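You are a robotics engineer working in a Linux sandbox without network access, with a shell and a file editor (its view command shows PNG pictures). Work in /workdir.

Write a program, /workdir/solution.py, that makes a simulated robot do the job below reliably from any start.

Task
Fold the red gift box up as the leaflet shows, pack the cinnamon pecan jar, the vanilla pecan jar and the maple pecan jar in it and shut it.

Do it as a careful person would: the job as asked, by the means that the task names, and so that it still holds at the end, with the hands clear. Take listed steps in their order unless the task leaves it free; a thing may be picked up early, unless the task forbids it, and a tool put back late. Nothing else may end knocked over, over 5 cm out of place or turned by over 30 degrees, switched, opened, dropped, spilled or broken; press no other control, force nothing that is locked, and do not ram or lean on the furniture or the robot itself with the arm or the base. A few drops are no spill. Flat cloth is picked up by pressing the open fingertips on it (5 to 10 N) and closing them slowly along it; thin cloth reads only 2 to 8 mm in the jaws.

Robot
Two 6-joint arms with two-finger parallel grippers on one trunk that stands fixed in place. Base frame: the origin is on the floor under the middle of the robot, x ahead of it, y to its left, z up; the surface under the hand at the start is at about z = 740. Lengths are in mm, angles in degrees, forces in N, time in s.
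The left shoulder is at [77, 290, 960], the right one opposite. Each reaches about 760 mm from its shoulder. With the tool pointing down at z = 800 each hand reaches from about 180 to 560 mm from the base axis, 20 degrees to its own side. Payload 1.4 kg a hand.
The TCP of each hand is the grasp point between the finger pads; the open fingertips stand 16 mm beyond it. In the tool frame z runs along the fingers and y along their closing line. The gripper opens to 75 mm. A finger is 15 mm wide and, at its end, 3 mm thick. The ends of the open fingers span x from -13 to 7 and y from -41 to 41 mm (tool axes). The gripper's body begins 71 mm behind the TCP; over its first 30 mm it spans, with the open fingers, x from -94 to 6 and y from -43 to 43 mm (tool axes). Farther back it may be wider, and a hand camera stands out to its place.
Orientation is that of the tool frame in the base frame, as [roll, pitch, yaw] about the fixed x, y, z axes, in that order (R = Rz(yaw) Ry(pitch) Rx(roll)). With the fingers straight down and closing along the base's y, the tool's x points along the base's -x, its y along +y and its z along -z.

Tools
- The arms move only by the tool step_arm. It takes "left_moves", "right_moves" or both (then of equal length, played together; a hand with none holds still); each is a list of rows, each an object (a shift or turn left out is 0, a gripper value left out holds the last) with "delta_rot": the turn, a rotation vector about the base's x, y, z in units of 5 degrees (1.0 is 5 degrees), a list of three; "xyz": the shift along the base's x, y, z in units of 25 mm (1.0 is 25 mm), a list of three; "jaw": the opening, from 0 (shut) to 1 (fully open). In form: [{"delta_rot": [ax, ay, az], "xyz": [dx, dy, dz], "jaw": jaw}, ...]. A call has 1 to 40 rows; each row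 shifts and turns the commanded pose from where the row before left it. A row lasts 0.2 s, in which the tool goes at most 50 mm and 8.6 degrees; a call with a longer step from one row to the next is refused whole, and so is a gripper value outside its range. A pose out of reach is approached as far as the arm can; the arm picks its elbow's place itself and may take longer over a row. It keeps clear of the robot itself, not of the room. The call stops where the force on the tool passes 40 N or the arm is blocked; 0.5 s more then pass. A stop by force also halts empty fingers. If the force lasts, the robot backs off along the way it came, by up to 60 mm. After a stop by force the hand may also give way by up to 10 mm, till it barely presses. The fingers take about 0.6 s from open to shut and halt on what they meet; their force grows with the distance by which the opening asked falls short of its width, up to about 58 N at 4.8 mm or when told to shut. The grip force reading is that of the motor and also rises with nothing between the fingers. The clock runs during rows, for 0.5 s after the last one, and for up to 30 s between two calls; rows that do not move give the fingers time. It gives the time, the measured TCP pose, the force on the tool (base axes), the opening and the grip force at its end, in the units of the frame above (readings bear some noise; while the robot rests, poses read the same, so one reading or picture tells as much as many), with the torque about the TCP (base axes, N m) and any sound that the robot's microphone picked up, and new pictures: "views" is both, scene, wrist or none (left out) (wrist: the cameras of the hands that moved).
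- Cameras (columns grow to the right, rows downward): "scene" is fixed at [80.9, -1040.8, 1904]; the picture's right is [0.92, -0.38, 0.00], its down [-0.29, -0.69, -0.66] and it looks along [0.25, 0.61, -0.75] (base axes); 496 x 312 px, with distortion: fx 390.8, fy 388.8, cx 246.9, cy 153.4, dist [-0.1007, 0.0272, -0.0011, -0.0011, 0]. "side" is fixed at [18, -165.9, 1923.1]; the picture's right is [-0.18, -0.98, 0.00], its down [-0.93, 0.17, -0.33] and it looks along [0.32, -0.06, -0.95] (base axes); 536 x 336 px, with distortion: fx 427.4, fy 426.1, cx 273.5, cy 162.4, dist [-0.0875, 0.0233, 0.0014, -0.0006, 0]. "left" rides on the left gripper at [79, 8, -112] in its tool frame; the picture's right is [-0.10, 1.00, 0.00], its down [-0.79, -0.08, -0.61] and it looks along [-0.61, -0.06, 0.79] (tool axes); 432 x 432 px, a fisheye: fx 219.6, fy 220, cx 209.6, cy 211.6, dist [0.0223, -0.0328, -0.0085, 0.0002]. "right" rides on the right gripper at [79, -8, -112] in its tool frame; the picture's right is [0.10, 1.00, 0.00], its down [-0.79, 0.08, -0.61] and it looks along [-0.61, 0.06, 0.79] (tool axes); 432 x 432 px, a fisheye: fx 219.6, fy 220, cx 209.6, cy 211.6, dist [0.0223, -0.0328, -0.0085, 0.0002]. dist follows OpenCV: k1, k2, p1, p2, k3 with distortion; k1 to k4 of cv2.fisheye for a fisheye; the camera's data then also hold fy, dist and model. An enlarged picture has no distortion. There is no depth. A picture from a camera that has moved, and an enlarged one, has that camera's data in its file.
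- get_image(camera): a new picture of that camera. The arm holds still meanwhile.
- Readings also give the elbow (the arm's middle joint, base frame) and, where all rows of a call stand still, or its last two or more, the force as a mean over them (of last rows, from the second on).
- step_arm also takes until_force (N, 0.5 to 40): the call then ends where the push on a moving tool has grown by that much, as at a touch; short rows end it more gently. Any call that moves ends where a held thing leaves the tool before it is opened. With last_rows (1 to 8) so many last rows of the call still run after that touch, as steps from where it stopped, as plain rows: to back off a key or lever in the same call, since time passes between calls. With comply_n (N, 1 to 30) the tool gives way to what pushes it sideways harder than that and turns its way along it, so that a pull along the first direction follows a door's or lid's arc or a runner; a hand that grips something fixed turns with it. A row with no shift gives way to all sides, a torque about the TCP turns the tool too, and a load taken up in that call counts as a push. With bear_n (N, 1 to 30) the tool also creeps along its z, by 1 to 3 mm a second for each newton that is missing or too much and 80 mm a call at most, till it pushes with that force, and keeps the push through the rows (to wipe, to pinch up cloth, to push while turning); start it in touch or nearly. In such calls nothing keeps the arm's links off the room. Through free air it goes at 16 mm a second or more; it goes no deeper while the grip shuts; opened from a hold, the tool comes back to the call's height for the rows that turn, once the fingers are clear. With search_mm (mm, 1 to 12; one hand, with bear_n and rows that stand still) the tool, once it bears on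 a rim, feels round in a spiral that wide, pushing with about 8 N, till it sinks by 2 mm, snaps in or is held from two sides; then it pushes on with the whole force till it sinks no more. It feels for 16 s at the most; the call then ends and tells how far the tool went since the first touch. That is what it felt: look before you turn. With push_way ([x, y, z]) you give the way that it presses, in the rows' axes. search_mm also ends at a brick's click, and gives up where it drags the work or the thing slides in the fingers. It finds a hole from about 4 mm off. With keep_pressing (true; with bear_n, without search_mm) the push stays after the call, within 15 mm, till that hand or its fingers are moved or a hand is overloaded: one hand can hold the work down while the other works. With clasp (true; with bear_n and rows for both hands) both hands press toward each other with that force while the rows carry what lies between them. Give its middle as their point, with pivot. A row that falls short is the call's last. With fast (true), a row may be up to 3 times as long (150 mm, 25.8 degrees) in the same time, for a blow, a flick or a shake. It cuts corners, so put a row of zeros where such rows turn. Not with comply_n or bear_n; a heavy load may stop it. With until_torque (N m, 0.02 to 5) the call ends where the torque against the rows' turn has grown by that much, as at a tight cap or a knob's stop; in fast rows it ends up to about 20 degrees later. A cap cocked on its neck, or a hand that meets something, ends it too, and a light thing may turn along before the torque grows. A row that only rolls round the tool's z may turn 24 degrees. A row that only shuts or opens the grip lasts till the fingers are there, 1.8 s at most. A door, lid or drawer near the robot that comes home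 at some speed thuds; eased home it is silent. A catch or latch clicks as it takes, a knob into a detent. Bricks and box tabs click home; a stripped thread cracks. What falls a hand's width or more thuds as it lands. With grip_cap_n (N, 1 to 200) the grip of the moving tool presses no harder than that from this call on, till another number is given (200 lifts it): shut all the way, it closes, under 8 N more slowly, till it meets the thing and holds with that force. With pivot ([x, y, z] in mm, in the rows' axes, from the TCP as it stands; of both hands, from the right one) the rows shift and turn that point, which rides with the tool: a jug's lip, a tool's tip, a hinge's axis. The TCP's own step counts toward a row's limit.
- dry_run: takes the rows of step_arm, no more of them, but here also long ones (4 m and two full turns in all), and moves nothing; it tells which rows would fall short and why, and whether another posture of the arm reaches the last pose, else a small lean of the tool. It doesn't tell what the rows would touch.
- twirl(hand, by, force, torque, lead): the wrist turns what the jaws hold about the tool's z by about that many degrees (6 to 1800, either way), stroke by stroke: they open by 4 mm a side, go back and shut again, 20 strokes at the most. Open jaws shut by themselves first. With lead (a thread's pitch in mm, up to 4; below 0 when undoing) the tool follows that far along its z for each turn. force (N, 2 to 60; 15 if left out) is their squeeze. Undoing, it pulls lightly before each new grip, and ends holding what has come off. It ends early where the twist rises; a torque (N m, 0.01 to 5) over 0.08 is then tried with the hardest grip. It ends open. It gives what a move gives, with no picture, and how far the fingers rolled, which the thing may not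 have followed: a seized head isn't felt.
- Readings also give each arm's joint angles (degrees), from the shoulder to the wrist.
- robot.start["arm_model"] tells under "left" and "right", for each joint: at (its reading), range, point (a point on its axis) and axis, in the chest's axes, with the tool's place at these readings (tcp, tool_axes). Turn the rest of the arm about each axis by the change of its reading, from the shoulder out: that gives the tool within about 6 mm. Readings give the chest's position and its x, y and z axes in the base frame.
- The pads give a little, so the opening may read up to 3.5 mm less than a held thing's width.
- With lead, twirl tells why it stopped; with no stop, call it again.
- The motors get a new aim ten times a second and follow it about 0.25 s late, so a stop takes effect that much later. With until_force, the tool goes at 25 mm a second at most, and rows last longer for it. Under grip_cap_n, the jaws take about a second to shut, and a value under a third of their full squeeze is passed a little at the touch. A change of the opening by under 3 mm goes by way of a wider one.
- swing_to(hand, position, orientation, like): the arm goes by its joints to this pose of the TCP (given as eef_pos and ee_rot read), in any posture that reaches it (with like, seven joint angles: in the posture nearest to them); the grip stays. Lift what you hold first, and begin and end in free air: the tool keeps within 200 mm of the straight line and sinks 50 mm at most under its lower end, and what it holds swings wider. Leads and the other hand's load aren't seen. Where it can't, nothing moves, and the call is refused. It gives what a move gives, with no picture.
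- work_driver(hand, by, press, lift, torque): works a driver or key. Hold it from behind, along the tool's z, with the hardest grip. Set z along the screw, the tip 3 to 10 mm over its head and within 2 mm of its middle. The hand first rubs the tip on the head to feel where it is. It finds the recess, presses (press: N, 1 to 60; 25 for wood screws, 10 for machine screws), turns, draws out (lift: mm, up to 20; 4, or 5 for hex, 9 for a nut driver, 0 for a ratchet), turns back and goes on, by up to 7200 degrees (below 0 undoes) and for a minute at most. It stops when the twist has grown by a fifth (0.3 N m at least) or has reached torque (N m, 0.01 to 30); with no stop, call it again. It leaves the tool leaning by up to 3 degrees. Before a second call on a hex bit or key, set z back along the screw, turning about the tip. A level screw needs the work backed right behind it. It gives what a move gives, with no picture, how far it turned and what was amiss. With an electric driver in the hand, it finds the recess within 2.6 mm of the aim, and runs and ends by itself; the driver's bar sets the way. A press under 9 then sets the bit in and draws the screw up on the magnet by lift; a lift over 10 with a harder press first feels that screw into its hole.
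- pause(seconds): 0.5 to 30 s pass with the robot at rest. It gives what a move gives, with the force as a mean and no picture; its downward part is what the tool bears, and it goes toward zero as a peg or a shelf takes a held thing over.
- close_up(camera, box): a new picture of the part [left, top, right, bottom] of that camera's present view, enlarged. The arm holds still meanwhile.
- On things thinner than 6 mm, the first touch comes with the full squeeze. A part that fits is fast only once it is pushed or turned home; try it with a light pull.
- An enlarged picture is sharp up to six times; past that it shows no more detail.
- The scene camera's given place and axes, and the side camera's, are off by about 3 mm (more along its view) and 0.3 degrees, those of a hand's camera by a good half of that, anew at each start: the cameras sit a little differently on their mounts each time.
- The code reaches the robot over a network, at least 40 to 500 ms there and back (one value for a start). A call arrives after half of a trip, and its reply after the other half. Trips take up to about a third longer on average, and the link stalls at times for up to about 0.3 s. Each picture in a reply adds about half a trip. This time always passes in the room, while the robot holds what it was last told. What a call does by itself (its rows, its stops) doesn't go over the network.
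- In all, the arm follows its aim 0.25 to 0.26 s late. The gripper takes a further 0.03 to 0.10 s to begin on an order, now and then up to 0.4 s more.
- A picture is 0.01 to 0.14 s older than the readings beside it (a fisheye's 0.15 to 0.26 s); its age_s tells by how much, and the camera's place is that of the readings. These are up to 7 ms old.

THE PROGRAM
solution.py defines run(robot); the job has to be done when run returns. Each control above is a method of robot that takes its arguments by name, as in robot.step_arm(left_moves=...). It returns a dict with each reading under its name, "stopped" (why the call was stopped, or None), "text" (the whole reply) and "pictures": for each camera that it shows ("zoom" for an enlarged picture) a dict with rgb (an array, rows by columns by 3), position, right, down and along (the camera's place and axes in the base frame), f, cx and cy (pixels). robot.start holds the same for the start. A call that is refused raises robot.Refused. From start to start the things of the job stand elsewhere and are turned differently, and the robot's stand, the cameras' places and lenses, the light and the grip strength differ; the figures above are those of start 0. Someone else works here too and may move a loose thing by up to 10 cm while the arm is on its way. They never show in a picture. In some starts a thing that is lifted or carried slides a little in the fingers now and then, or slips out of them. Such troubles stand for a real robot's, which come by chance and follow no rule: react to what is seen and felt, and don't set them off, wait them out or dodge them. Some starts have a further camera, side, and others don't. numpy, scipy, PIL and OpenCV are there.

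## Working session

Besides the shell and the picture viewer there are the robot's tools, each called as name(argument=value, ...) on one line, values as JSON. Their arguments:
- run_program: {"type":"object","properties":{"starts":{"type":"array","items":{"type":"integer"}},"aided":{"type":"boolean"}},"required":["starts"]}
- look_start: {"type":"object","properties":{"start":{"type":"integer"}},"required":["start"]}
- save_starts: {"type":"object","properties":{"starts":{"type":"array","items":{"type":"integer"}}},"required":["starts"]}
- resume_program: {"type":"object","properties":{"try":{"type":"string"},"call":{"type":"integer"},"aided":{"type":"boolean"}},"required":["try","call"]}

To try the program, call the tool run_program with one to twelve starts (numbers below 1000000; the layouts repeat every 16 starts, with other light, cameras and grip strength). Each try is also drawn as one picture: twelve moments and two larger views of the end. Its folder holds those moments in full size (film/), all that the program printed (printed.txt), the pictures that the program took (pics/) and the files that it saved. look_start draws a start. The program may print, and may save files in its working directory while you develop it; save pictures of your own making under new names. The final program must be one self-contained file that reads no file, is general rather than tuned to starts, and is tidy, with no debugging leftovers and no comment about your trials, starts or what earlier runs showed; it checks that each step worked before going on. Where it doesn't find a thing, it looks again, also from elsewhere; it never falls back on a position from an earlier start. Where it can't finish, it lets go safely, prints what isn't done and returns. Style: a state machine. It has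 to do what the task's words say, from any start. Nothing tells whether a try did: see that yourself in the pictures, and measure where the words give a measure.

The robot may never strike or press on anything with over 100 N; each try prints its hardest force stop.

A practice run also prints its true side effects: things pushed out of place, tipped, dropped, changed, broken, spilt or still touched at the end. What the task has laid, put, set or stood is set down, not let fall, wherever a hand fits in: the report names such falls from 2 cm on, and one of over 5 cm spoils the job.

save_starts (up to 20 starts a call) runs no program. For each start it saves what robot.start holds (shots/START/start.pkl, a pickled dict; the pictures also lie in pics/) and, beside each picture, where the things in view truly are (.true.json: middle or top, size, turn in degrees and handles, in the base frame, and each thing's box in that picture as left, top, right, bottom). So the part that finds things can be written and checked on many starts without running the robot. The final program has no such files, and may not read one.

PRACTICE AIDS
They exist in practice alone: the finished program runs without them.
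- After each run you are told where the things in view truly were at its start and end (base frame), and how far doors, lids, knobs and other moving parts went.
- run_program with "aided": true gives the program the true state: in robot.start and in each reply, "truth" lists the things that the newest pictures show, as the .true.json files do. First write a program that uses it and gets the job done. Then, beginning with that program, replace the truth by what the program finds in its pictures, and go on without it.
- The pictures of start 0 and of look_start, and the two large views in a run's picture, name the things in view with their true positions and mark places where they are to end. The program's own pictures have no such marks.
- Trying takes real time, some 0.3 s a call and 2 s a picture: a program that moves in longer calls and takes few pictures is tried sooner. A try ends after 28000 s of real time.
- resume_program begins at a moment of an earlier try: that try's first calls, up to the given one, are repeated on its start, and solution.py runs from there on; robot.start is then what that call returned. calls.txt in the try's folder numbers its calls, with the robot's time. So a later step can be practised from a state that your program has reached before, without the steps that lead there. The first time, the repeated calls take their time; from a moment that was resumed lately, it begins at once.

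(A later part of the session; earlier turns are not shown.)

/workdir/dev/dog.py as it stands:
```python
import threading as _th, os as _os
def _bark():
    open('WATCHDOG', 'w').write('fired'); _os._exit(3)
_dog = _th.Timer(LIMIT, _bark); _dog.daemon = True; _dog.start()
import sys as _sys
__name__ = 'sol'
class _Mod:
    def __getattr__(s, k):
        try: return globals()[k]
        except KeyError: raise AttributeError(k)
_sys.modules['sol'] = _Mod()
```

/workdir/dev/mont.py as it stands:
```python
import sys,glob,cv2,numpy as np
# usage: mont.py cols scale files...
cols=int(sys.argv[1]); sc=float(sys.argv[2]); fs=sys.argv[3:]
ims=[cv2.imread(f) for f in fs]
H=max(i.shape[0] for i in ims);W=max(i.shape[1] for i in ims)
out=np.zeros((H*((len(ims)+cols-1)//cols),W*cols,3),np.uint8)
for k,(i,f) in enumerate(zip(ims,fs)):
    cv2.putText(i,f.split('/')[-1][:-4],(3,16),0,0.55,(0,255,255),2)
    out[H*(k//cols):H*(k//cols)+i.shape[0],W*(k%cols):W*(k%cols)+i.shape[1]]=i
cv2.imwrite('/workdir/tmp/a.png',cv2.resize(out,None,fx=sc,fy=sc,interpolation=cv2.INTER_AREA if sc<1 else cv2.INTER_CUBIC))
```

View /workdir/tmp/a.png

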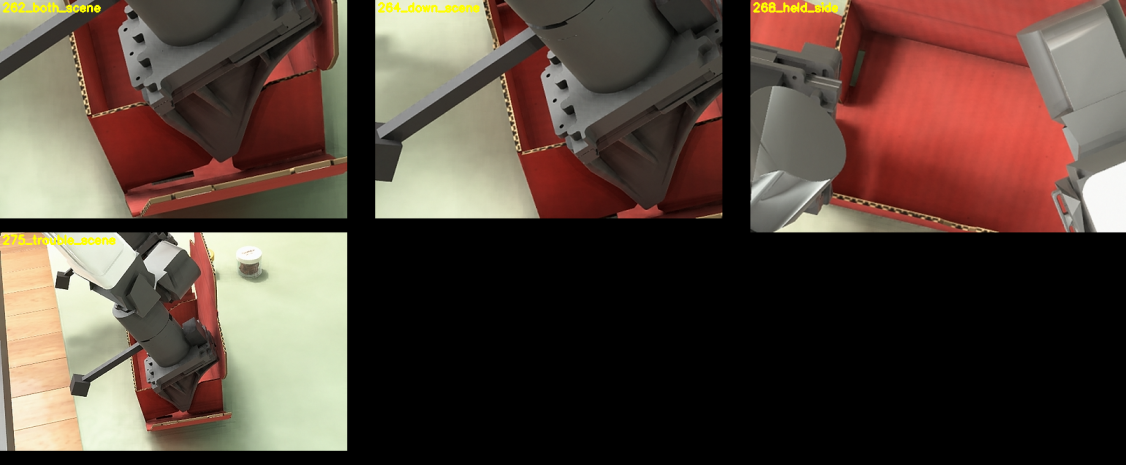

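```bash
cd /workdir && ls && wc -l dev/*.py && cat mk.sh show.sh
```

```text
__pycache__
dev
mk.sh
pics
runs
shots
show.sh
solution.py
start0
tmp
   73 dev/base.py
   43 dev/cal1.py
   23 dev/cal2.py
   11 dev/dog.py
   26 dev/e1.py
   31 dev/e2.py
   15 dev/e3.py
   17 dev/e4.py
   18 dev/e5.py
   20 dev/e6.py
   25 dev/e7.py
   18 dev/e8.py
    9 dev/e9.py
   71 dev/exp.py
   77 dev/fake.py
  134 dev/fold.py
   58 dev/model.py
   10 dev/mont.py
  118 dev/move.py
    5 dev/off.py
   66 dev/see.py
   18 dev/stiff.py
  886 total
#!/bin/bash
# mk.sh seconds files...
L=$1; shift
(sed "s/LIMIT/$L/" /workdir/dev/dog.py; for f in "$@"; do cat /workdir/dev/$f.py; done) > /workdir/solution.py; python3 -m py_compile /workdir/solution.py; date
#!/bin/bash
# show.sh cols scale glob
cd /workdir; d=$(ls -d runs/* | tail -1); date; echo $d; grep -v '^cal' $d/log.txt | cut -c1-220 | tail -${N:-70}; [ -n "$1" ] && python3 dev/mont.py $1 $2 $d/${3:-[0-9]*}.png
```

```bash
cd /workdir && cat dev/base.py dev/model.py dev/see.py dev/move.py
```

```text
import numpy as np, cv2, pickle, time, re
from scipy.spatial.transform import Rotation as Rot
from scipy.optimize import least_squares

HANDS = ('left', 'right')
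DOWN = np.diag([-1.0, 1.0, -1.0])
def rv(v): return Rot.from_rotvec(np.radians(np.asarray(v, float))).as_matrix()
def rx(a): return rv([a, 0, 0])
def ry(a): return rv([0, a, 0])
def rz(a): return rv([0, 0, a])
def logr(R): return np.degrees(Rot.from_matrix(R).as_rotvec())
def unit(v): v = np.asarray(v, float); return v / np.linalg.norm(v)
def V(*a): return np.array(a, float)
def read_pose(r, h):
    return np.array(r[h + '_eef_pos'], float), Rot.from_euler('xyz', r[h + '_ee_rot'], degrees=True).as_matrix()

class Cam:
    def __init__(s, p):
        s.rgb = p.get('rgb'); s.pos = np.array(p['position'], float)
        R = np.array([p['right'], p['down'], p['along']], float).T
        u, _, vt = np.linalg.svd(R); s.R = u @ vt
        s.f = V(p['f'], p.get('fy', p['f'])); s.c = V(p['cx'], p['cy'])
        s.model = p.get('model'); s.dist = np.array(p.get('dist', np.zeros(5)), float)
    def pix(s, d):
        if s.model == 'fisheye':
            r = np.hypot(d[..., 0], d[..., 1]) + 1e-9; t = np.minimum(np.arctan2(r, d[..., 2]), 1.35); k = s.dist; t2 = t * t
            td = t * (1 + t2 * (k[0] + t2 * (k[1] + t2 * (k[2] + t2 * k[3]))))
            return d[..., :2] * (td / r)[..., None] * s.f + s.c
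        z = np.maximum(d[..., 2], 1e-3); x = d[..., 0] / z; y = d[..., 1] / z
        if s.model:
            k1, k2, p1, p2, k3 = s.dist; r2 = np.minimum(x * x + y * y, 2.5); g = 1 + r2 * (k1 + r2 * (k2 + r2 * k3))
            x, y = x * g + 2 * p1 * x * y + p2 * (r2 + 2 * x * x), y * g + p1 * (r2 + 2 * y * y) + 2 * p2 * x * y
        return np.stack([x, y], -1) * s.f + s.c
    def project(s, P): return s.pix((np.asarray(P, float) - s.pos) @ s.R)
    def dirs(s, uv):
        uv = np.asarray(uv, float); n = (uv - s.c) / s.f
        if s.model == 'fisheye':
            td = np.linalg.norm(n, axis=-1) + 1e-9; t = td.copy(); k = s.dist
            for _ in range(12):
                t2 = np.minimum(t * t, 1.8); t = td / (1 + t2 * (k[0] + t2 * (k[1] + t2 * (k[2] + t2 * k[3]))))
            return np.concatenate([n * (np.sin(t) / td)[..., None], np.cos(t)[..., None]], -1)
        d = np.concatenate([n, np.ones(n.shape[:-1] + (1,))], -1)
        if s.model:
            for _ in range(10): d[..., :2] += (uv - s.pix(d)) / s.f
        return d / np.linalg.norm(d, axis=-1, keepdims=True)
    def rays(s, uv): return s.dirs(uv) @ s.R.T
    def on_plane(s, uv, z):
        d = s.rays(uv); return s.pos + d * ((z - s.pos[2]) / d[..., 2])[..., None]

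def axrot(a, deg):
    t = np.radians(deg); K = np.array([[0, -a[2], a[1]], [a[2], 0, -a[0]], [-a[1], a[0], 0]])
    return np.eye(3) + np.sin(t) * K + (1 - np.cos(t)) * K @ K
class Arm:
    J = [0, 1, 3, 4, 5, 6]
    def __init__(s, m, chest=(0, 0, 960)):
        s.at = np.array(m['at'])[s.J]; s.range = np.array(m['range'])[s.J]
        s.point = np.array(m['point'])[s.J] + chest; s.axis = np.array([unit(m['axis'][j]) for j in s.J])
        s.tcp = np.array(m['tcp']) + chest; u, _, vt = np.linalg.svd(np.array(m['tool_axes']).T); s.R0 = u @ vt
    def fk(s, q):
        R = np.eye(3); t = np.zeros(3); P = []; A = []
        for i in range(6):
            P.append(R @ s.point[i] + t); A.append(R @ s.axis[i])
            Q = axrot(s.axis[i], q[i] - s.at[i]); t = t + R @ (s.point[i] - Q @ s.point[i]); R = R @ Q
        return R @ s.tcp + t, R @ s.R0, np.array(P), np.array(A)
    def ik(s, p, R, q=None):
        q = (s.at if q is None else q).copy()
        for _ in range(60):
            p0, R0, P, A = s.fk(q); e = np.r_[p - p0, 200 * np.radians(logr(R @ R0.T))]
            if np.linalg.norm(e) < 0.05: break
            Jm = np.vstack([np.cross(A, p0 - P).T, 200 * A.T])
            dq = np.degrees(np.linalg.solve(Jm.T @ Jm + 30 * np.eye(6), Jm.T @ e)); dq *= min(1, 20 / max(np.abs(dq).max(), 1e-9))
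            q = np.clip(q + dq, s.range[:, 0], s.range[:, 1])
        return q, np.linalg.norm(e)
TABLE = 740.0
def _panels():
    def both(half): return half + [(x, -y) for x, y in half[::-1]]
    P = {'base': (None, None, None, both([(-56.5, 103.2), (56.5, 103.2)])),
         'front': ('base', (-56.5, 0), (-1, 0), both([(-56.5, 100.7), (-121.7, 100.7), (-121.7, 11), (-116.2, 9.5), (-112.2, 5.5), (-110.7, 0.5)])),
         'back': ('base', (56.5, 0), (1, 0), both([(56.5, 100.7), (121.7, 100.7)])),
         'lid': ('back', (121.7, 0), (1, 0), both([(121.7, 92.5), (231.6, 92.5)])),
         'flap': ('lid', (231.6, 0), (1, 0), both([(231.6, 87.7), (266, 87.7), (275.2, 85.9), (283, 80.7), (288.2, 72.9), (290, 63.7)]))}
    ear = [(60, 100), (60, 148), (64, 152), (103.5, 152), (118, 127), (119.5, 100)]
    for k, s in (('L', 1), ('R', -1)):
        def side(poly): return [(x, s * y) for x, y in poly]
        P['outer' + k] = ('base', (0, s * 103.2), (0, s), side([(-56.5, 103.2), (-58, 109), (-58, 168.6), (58, 168.6), (58, 109), (56.5, 103.2)]))
        P['top' + k] = ('outer' + k, (0, s * 168.2), (0, s), side([(-53.7, 168.2), (-53.7, 175.1), (53.7, 175.1), (53.7, 168.2)]))
        P['inner' + k] = ('top' + k, (0, s * 175.1), (0, s), side([(-53.7, 175.1), (-51, 238.2), (51, 238.2), (53.7, 175.1)]))
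        P['fear' + k] = ('front', (0, s * 100), (0, s), side([(-x, y) for x, y in ear]))
        P['bear' + k] = ('back', (0, s * 100), (0, s), side(ear))
        P['wing' + k] = ('lid', (0, s * 92), (0, s), side([(124.5, 92), (125.5, 103), (129, 113), (135, 123), (144, 132), (171, 148), (205, 148), (224.5, 92)]))
    return P
PANELS = _panels()
CREASES = [n for n in PANELS if n != 'base']

def frames(ang):
    """Each panel's (R, t): flat sheet coordinates (z = 0 mid-card) to box coordinates (z = 0 on the table)."""
    F = {'base': (np.eye(3), V(0, 0, 1.5))}
    for n in CREASES:
        par, h, o, _ = PANELS[n]; R, t = F[par]; h = V(h[0], h[1], 0)
        Q = axrot((o[1], -o[0], 0), ang.get(n, 0.0)); F[n] = (R @ Q, t + R @ (h - Q @ h))
    return F

def _samples(gap=5.0):
    idx, pts, nrm = [], [], []
    for i, (n, (_, _, _, poly)) in enumerate(PANELS.items()):
        poly = np.array(poly, float); sg = np.sign(cv2.contourArea(poly.astype('f4'), True))
        for a, b in zip(poly, np.roll(poly, -1, 0)):
            L = np.linalg.norm(b - a); k = int(round(L / gap)); d = (b - a) / L
            for t in (np.arange(k) + .5) / max(k, 1):
                idx.append(i); pts.append(np.r_[a + t * (b - a), 0]); nrm.append([sg * d[1], -sg * d[0], 0])
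    return np.array(idx), np.array(pts), np.array(nrm)
S_IDX, S_PTS, S_NRM = _samples()
def _masks():
    M = np.zeros((len(PANELS), 900, 1000), np.uint8)
    for m, (_, _, _, poly) in zip(M, PANELS.values()):
        cv2.fillPoly(m, [np.round((np.array(poly)[:, ::-1] + (250, 140)) * 2).astype('i4')], 1)
    return M
MASKS = _masks()
def inside(i, xy):
    return MASKS[i][np.clip(np.round((xy[..., 0] + 140) * 2), 0, 899).astype(int), np.clip(np.round((xy[..., 1] + 250) * 2), 0, 999).astype(int)] > 0
def first_hit(F, eye, D):
    """Distance along each unit ray D from eye (box coordinates) to the first panel."""
    best = np.full(len(D), np.inf)
    for i, (R, t) in enumerate(F.values()):
        e = (eye - t) @ R; d = D @ R; k = (np.sign(e[2]) * 1.5 - e[2]) / (d[:, 2] + 1e-12)
        best = np.where((k > 0) & (k < best) & inside(i, e[:2] + k[:, None] * d[:, :2]), k, best)
    return best
def redness(rgb):
    a = rgb.astype('f4'); c = a[..., 0] - 2 * a[..., 1] + a[..., 2]
    return c, c / (a.sum(-1) + 30)
def sample(img, uv): return cv2.remap(img, uv[..., 0].astype('f4'), uv[..., 1].astype('f4'), cv2.INTER_LINEAR, borderMode=cv2.BORDER_REPLICATE)
class Box:
    """Where the box lies and how far each crease is folded."""
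    def __init__(s, x, y, yaw, ang=None):
        s.x, s.y, s.yaw = x, y, yaw; s.ang = dict.fromkeys(CREASES, 0.0); s.ang.update(ang or {})
    @property
    def R(s): return rz(s.yaw)
    @property
    def t(s): return V(s.x, s.y, TABLE)
    def world(s, p): return np.asarray(p, float) @ s.R.T + s.t
    def local(s, p): return (np.asarray(p, float) - s.t) @ s.R
    def vec(s): return np.r_[s.x, s.y, s.yaw, [s.ang[n] for n in CREASES]]
    @staticmethod
    def of(v): return Box(v[0], v[1], v[2], dict(zip(CREASES, v[3:])))
    def placed(s):
        F = frames(s.ang); Rb = axrot((0, 0, 1), s.yaw)
        return Rb @ np.array([f[0] for f in F.values()]), np.array([f[1] for f in F.values()]) @ Rb.T + s.t

def put(placed, idx, pts): return np.einsum('nij,nj->ni', placed[0][idx], pts) + placed[1][idx]

def outline_matches(cam, box, rad):
    """Points of the box's outline in this view, each with the red-to-background edge found near it."""
    pl = box.placed(); F = frames(box.ang); eye = box.local(cam.pos)
    face = np.sign(((cam.pos - pl[1]) * pl[0][:, :, 2]).sum(1))
    pts = S_PTS + np.outer(face[S_IDX], (0, 0, 1.5))
    u = cam.project(put(pl, S_IDX, pts)); t = cam.project(put(pl, S_IDX, pts + np.cross(S_NRM, (0, 0, 1)))) - u
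    n = np.c_[t[:, 1], -t[:, 0]] / (np.linalg.norm(t, axis=1)[:, None] + 1e-9)
    n *= np.sign(((cam.project(put(pl, S_IDX, pts + S_NRM)) - u) * n).sum(1))[:, None]
    H, W = cam.rgb.shape[:2]
    ok = (u > 4).all(1) & (u < (W - 5, H - 5)).all(1) & ((put(pl, S_IDX, pts) - cam.pos) @ cam.R[:, 2] > 20)
    if cam.model == 'fisheye': ok &= np.linalg.norm(u - cam.c, axis=1) < 215
    i = np.flatnonzero(ok)
    for px in (1.5, 4):
        i = i[np.isinf(first_hit(F, eye, cam.rays(u[i] + px * n[i]) @ box.R))]
    if not len(i): return i, pts[i], u[i], n[i], 0
    u, n = u[i], n[i]
    if not hasattr(cam, 'red'): cam.red = redness(cam.rgb) + (cam.rgb[..., 1].astype('f4'),)
    ks = np.arange(-rad - 2.5, rad + 2.51, .5); L = u[:, None] + ks[None, :, None] * n[:, None]
    C, rho, G = (sample(im, L) for im in cam.red)
    good = (rho[:, :-10] > .17) & (rho[:, 10:] < .08) & (G[:, 10:] > np.maximum(G[:, :-10] * 1.2, 70))
    k = np.argmax(np.where(good, (rho[:, 3:-7] - rho[:, 7:-3]) - np.abs(ks[5:-5]) * .002, -9), 1); j = np.arange(len(k)); ok = good[j, k]
    Wn = np.stack([C[j, k + m] for m in range(11)], 1); d = np.maximum(Wn[:, :-1] - Wn[:, 1:], 0) ** 2 + 1e-6
    off = ks[k] + (d * (np.arange(10) * .5 + .25)).sum(1) / d.sum(1)
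    return S_IDX[i[ok]], pts[i[ok]], (u + n * off[:, None])[ok], n[ok], len(i)

def fit_box(cams, box, sd_box, sd_cams, radii=(12, 8, 5, 3, 3)):
    """Refines the box, and the cameras in place, from the outline. Returns the box, its spread, the cameras' covariances and the matches per view."""
    nb = 3 + len(CREASES); x0 = np.r_[box.vec(), np.zeros(6 * len(cams))]; x = x0.copy()
    sd = np.r_[sd_box, np.ravel([[a] * 3 + [b] * 3 for a, b in sd_cams])]; free = np.flatnonzero(sd > 0)
    home = [(c.pos.copy(), c.R.copy()) for c in cams]
    def set_cams(x):
        for k, c in enumerate(cams):
            c.pos = home[k][0] + x[nb + 6 * k:nb + 6 * k + 3]; c.R = rv(x[nb + 6 * k + 3:nb + 6 * k + 6]) @ home[k][1]
    def resid(x):
        set_cams(x); pl = Box.of(x[:nb]).placed()
        return np.concatenate([((c.project(put(pl, m[0], m[1])) - m[2]) * m[3]).sum(1) for c, m in zip(cams, M)])
    for rad in radii:
        set_cams(x); M = [outline_matches(c, Box.of(x[:nb]), rad) for c in cams]
        r0 = resid(x); J = np.stack([(resid(x + .01 * (np.arange(len(x)) == k)) - r0) / .01 for k in free], 1); dx = np.zeros(len(free))
        for it in range(8):
            w = 1 / (1 + ((r0 + J @ dx) / (rad / (1 + .7 * it))) ** 2) / (rad / 3) ** 2
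            A = J.T @ (J * w[:, None]) + np.diag(sd[free] ** -2.0)
            dx = np.linalg.solve(A, -J.T @ (w * r0) - (x - x0)[free] / sd[free] ** 2)
        x[free] += dx
    r = np.abs(resid(x)); cov = np.zeros((len(x), len(x))); cov[np.ix_(free, free)] = np.linalg.inv(A)
    hits = [int((p < 1.5).sum()) for p in np.split(r, np.cumsum([len(m[0]) for m in M])[:-1])]
    return Box.of(x[:nb]), np.sqrt(np.diag(cov))[:nb], [cov[nb + 6 * k:nb + 6 * k + 6, nb + 6 * k:nb + 6 * k + 6] for k in range(len(cams))], hits
TIP, NOSE = (0, 0, 16), (6.5, 0, 16)
UP = V(0, 0, 1)
def lean_and_spin(R, side):
    axis = np.cross(UP, -R[:, 2]); lean = axis / (np.linalg.norm(axis) + 1e-12) * np.degrees(np.arccos(np.clip(-R[2, 2], -1, 1)))
    Q = rv(-lean) @ R @ DOWN
    return V(lean[0], lean[1], (np.degrees(np.arctan2(Q[1, 0], Q[0, 0])) + 40 * side + 180) % 360 - 180 - 40 * side)
def axes(w): return rv((w[0], w[1], 0)) @ rz(w[2]) @ DOWN
def goal(box, hand, p, out=0, back=0, spin=0, jaw=0, on=TIP, push=(0, 0, 0)):
    s = hand.side; m = V(1, s, 1); R = box.R @ rx(-s * out) @ ry(-back) @ rz(s * spin) @ DOWN
    return box.world(m * p) - R @ (m * on), R, jaw, box.R @ (m * push)
class Trouble(Exception):
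    """A step cannot go on as planned."""
class Hand:
    """One arm: its kinematics, its calibration and the pose it was last sent to."""
    PRIOR = V(1.5, 1.5, 1.5, 4, 4, 4, 15, 15, 15, 1.5, 1.5)
    STIFF = V(250, 350, 330, 13, 12.5, 10)
    push = np.zeros(3)
    def __init__(s, name, start):
        s.name = name; s.arm = Arm(start['arm_model'][name], start['chest position'])
        s.info = np.diag(s.PRIOR ** -2.0); s.sum = s.info @ np.r_[np.zeros(9), 1, 1.5]; s.cal = np.zeros(11)
        s.jaw = start[name + '_opening']; s.nudge = np.zeros(3); s.update(start); s.rebase()
    @property
    def side(s): return 1 if s.name == 'left' else -1
    def point(s, on=TIP):
        p, R = s.pose(); return p + R @ (V(*on) * (1, s.side, 1))
    def update(s, r):
        s.read = read_pose(r, s.name); s.q = np.array(r[s.name + '_joint angles'])[Arm.J]
        s.force = np.array(r[s.name + '_force']); s.opening = r[s.name + '_opening']
    def rebase(s):
        s.cmd = s.read; s.aim = s.pose(); s.bias = np.zeros(6); s.push = np.zeros(3)
    def sag(s, q):
        p, R, P, A = s.arm.fk(q); com = p + R @ V(-44, 0, -130)
        return V(*[0.0069 * A[j] @ np.cross(com - P[j], (0, 0, -1)) for j in (3, 4)])
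    def offsets(s, q): return s.cal[:6] + np.r_[0, 0, 0, s.cal[9:] * s.sag(q), 0]
    def pose(s):
        q = s.arm.ik(*s.read, s.q)[0]; p0, R0 = s.arm.fk(q)[:2]; p, R = s.arm.fk(q + s.offsets(q))[:2]
        return s.read[0] + p - p0 + s.cal[6:9] + s.nudge, R @ R0.T @ s.read[1]
    def to_read(s, p, R, q, push):
        p = p - s.cal[6:9] - s.nudge; off = s.offsets(q); s.arm.range += off[:, None]
        qt, miss = s.arm.ik(p, R, q + off); s.arm.range -= off[:, None]
        q = qt - s.offsets(qt); pr, Rr, P, A = s.arm.fk(q)
        pr, Rr = s.arm.fk(q + np.degrees(np.cross(A, pr + 16 * Rr[:, 2] - P) @ push / 1000 / s.STIFF))[:2]
        return pr, Rr, q, miss
    def camera(s, pic):
        c = Cam(pic); p, R = s.pose(); Q = R @ s.read[1].T
        c.pos = p + Q @ (c.pos - s.read[0]); c.R = Q @ c.R; return c
    def learn(s, before, cam, cov):
        p, R = s.pose(); w = logr(cam.R @ before.R.T); seen = cam.pos + rv(w) @ (p - before.pos)
        p0, _, P, A = s.arm.fk(s.q + s.offsets(s.q)); J = np.vstack([np.radians(np.cross(A, p0 - P).T), A.T])
        X = np.c_[J, np.eye(6)[:, :3], J[:, 3:5] * s.sag(s.q)]; err = np.r_[seen - p + s.nudge, w]
        W = np.linalg.inv(np.diag(V(1, 1, 1, .25, .25, .25) ** 2) + cov)
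        s.info += X.T @ W @ X; s.sum += X.T @ W @ (err + X @ s.cal); s.cal = np.linalg.solve(s.info, s.sum)
        s.nudge = s.nudge + seen - s.pose()[0]
        s.aim = s.pose(); s.bias = np.r_[s.cmd[0] - s.read[0], logr(s.cmd[1] @ s.read[1].T)]
        return err

class Rig:
    """Both arms, moved along paths of true poses."""
    def __init__(s, robot):
        s.robot = robot; s.r = robot.start; s.hands = {h: Hand(h, s.r) for h in HANDS}
    def take(s, r):
        s.r = r
        for h in s.hands.values(): h.update(r)
    def go(s, paths, step=35.0, turn=8.0, tries=3, **options):
        """paths: for each hand a list of (position, axes, opening, push); lists are played together."""
        count = max(len(p) for p in paths.values())
        paths = {h: list(p) + [p[-1]] * (count - len(p)) for h, p in paths.items()}
        rows = {h: [] for h in paths}; legs_of = []; states = [{h: (h.aim, h.cmd, h.push) for h in paths}]; q = {h: h.q for h in paths}
        for k in range(count):
            first = {h: np.r_[h.aim[0], lean_and_spin(h.aim[1], h.side), h.jaw, h.push] for h in paths}
            legs = {h: np.r_[p[k][0], lean_and_spin(p[k][1], h.side), p[k][2], p[k][3]] - first[h] for h, p in paths.items()}
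            n = int(max(max(np.linalg.norm(d[:3]) / step, np.linalg.norm(d[3:6]) / turn, np.linalg.norm(d[7:]) / 8) for d in legs.values()) + .99) or 1
            for t in np.arange(1, n + 1) / n:
                steps = {}
                for h in paths:
                    v = first[h] + t * legs[h]; h.aim = v[:3], axes(v[3:6]); h.jaw = v[6]; h.push = v[7:]
                    p, R, q[h], miss = h.to_read(*h.aim, q[h], h.push); p = p + h.bias[:3]; R = rv(h.bias[3:]) @ R
                    if miss > 12: raise Trouble('the %s hand cannot reach %s %s' % (h.name, np.round(v[:6]), q[h]))
                    steps[h] = p - h.cmd[0], logr(R @ h.cmd[1].T); h.cmd = p, R
                parts = int(max(max(np.linalg.norm(d) / 49, np.linalg.norm(w) / 8.5) for d, w in steps.values())) + 1
                legs_of += [k] * parts; states += [{h: (h.aim, h.cmd, h.push) for h in paths}] * parts
                for h, (d, w) in steps.items():
                    rows[h] += [{'xyz': (d / 25 / parts).tolist(), 'delta_rot': (w / 5 / parts).tolist(), 'jaw': float(np.clip(h.jaw / 75, 0, 1))}] * parts
        for k in range(0, len(next(iter(rows.values()))), 40):
            s.take(s.robot.step_arm(**{h.name + '_moves': r[k:k + 40] for h, r in rows.items()}, **options))
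            if s.r['stopped'] or 'out of reach' in s.r['text']:
                row = min(k + int(re.search(r'row (\d+)', s.r['text'] + ' row 1')[1]), len(legs_of)) - 1
                for h in paths:
                    h.aim, h.cmd, h.push = states[row][h]; h.jaw = 75 * rows[h][row]['jaw']
                    if s.r['stopped']: h.rebase()
                if 'left the tool' in (s.r['stopped'] or '') and tries: return s.go({h: p[legs_of[row]:] for h, p in paths.items()}, step, turn, tries - 1, **options)
                raise Trouble(s.r['stopped'] or 'out of reach')
        record(s)
        return True
    def settle(s, hands, tol=1.0, tries=3):
        for _ in range(tries):
            todo = {}
            for h in hands:
                p, R = h.pose(); err = np.r_[h.aim[0] - p, logr(h.aim[1] @ R.T)]
                if np.abs(err[:3]).max() > tol or np.abs(err[3:]).max() > 1.5:
                    h.bias += .9 * np.clip(err, -15, 15); todo[h] = [(*h.aim, h.jaw, h.push)]
            if not todo: return
            s.go(todo)
    def shift(s, moves, jaw=None, push=None, **options):
        return s.go({h: [(h.aim[0] + d, h.aim[1], h.jaw if jaw is None else jaw, h.push if push is None else push)] for h, d in moves.items()}, **options)
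    def travel(s, goals, height):
        """Up, over at a height that clears the work, and down."""
        def raised(p, R, jaw): return p + UP * max(TABLE + height - (p + 16 * R[:, 2])[2], 0), R, jaw, np.zeros(3)
        ok = s.go({h: [raised(*h.aim, h.jaw), raised(*g[:3]), g] for h, g in goals.items()}); s.settle(goals); return ok
    def land(s, hands, drop, force):
        """Sets the fingertips down by drop and presses with that force."""
        s.shift({h: -drop * UP for h in hands}, step=6); s.shift({h: 0 * UP for h in hands}, push=-min(force, 16) * UP)
        for _ in range(6):
            lack = {h: force - h.force[2] for h in hands if abs(force - h.force[2]) > 2.5}
            if not lack: break
            s.shift({h: -UP * np.clip((f - force - h.push[2]) / 2.2, -5, 4) for h, f in lack.items()}, push=-force * UP)
        return not lack
    def wrist(s, name): return s.hands[name].camera(s.robot.get_image(camera=name)['pictures'][name])
```

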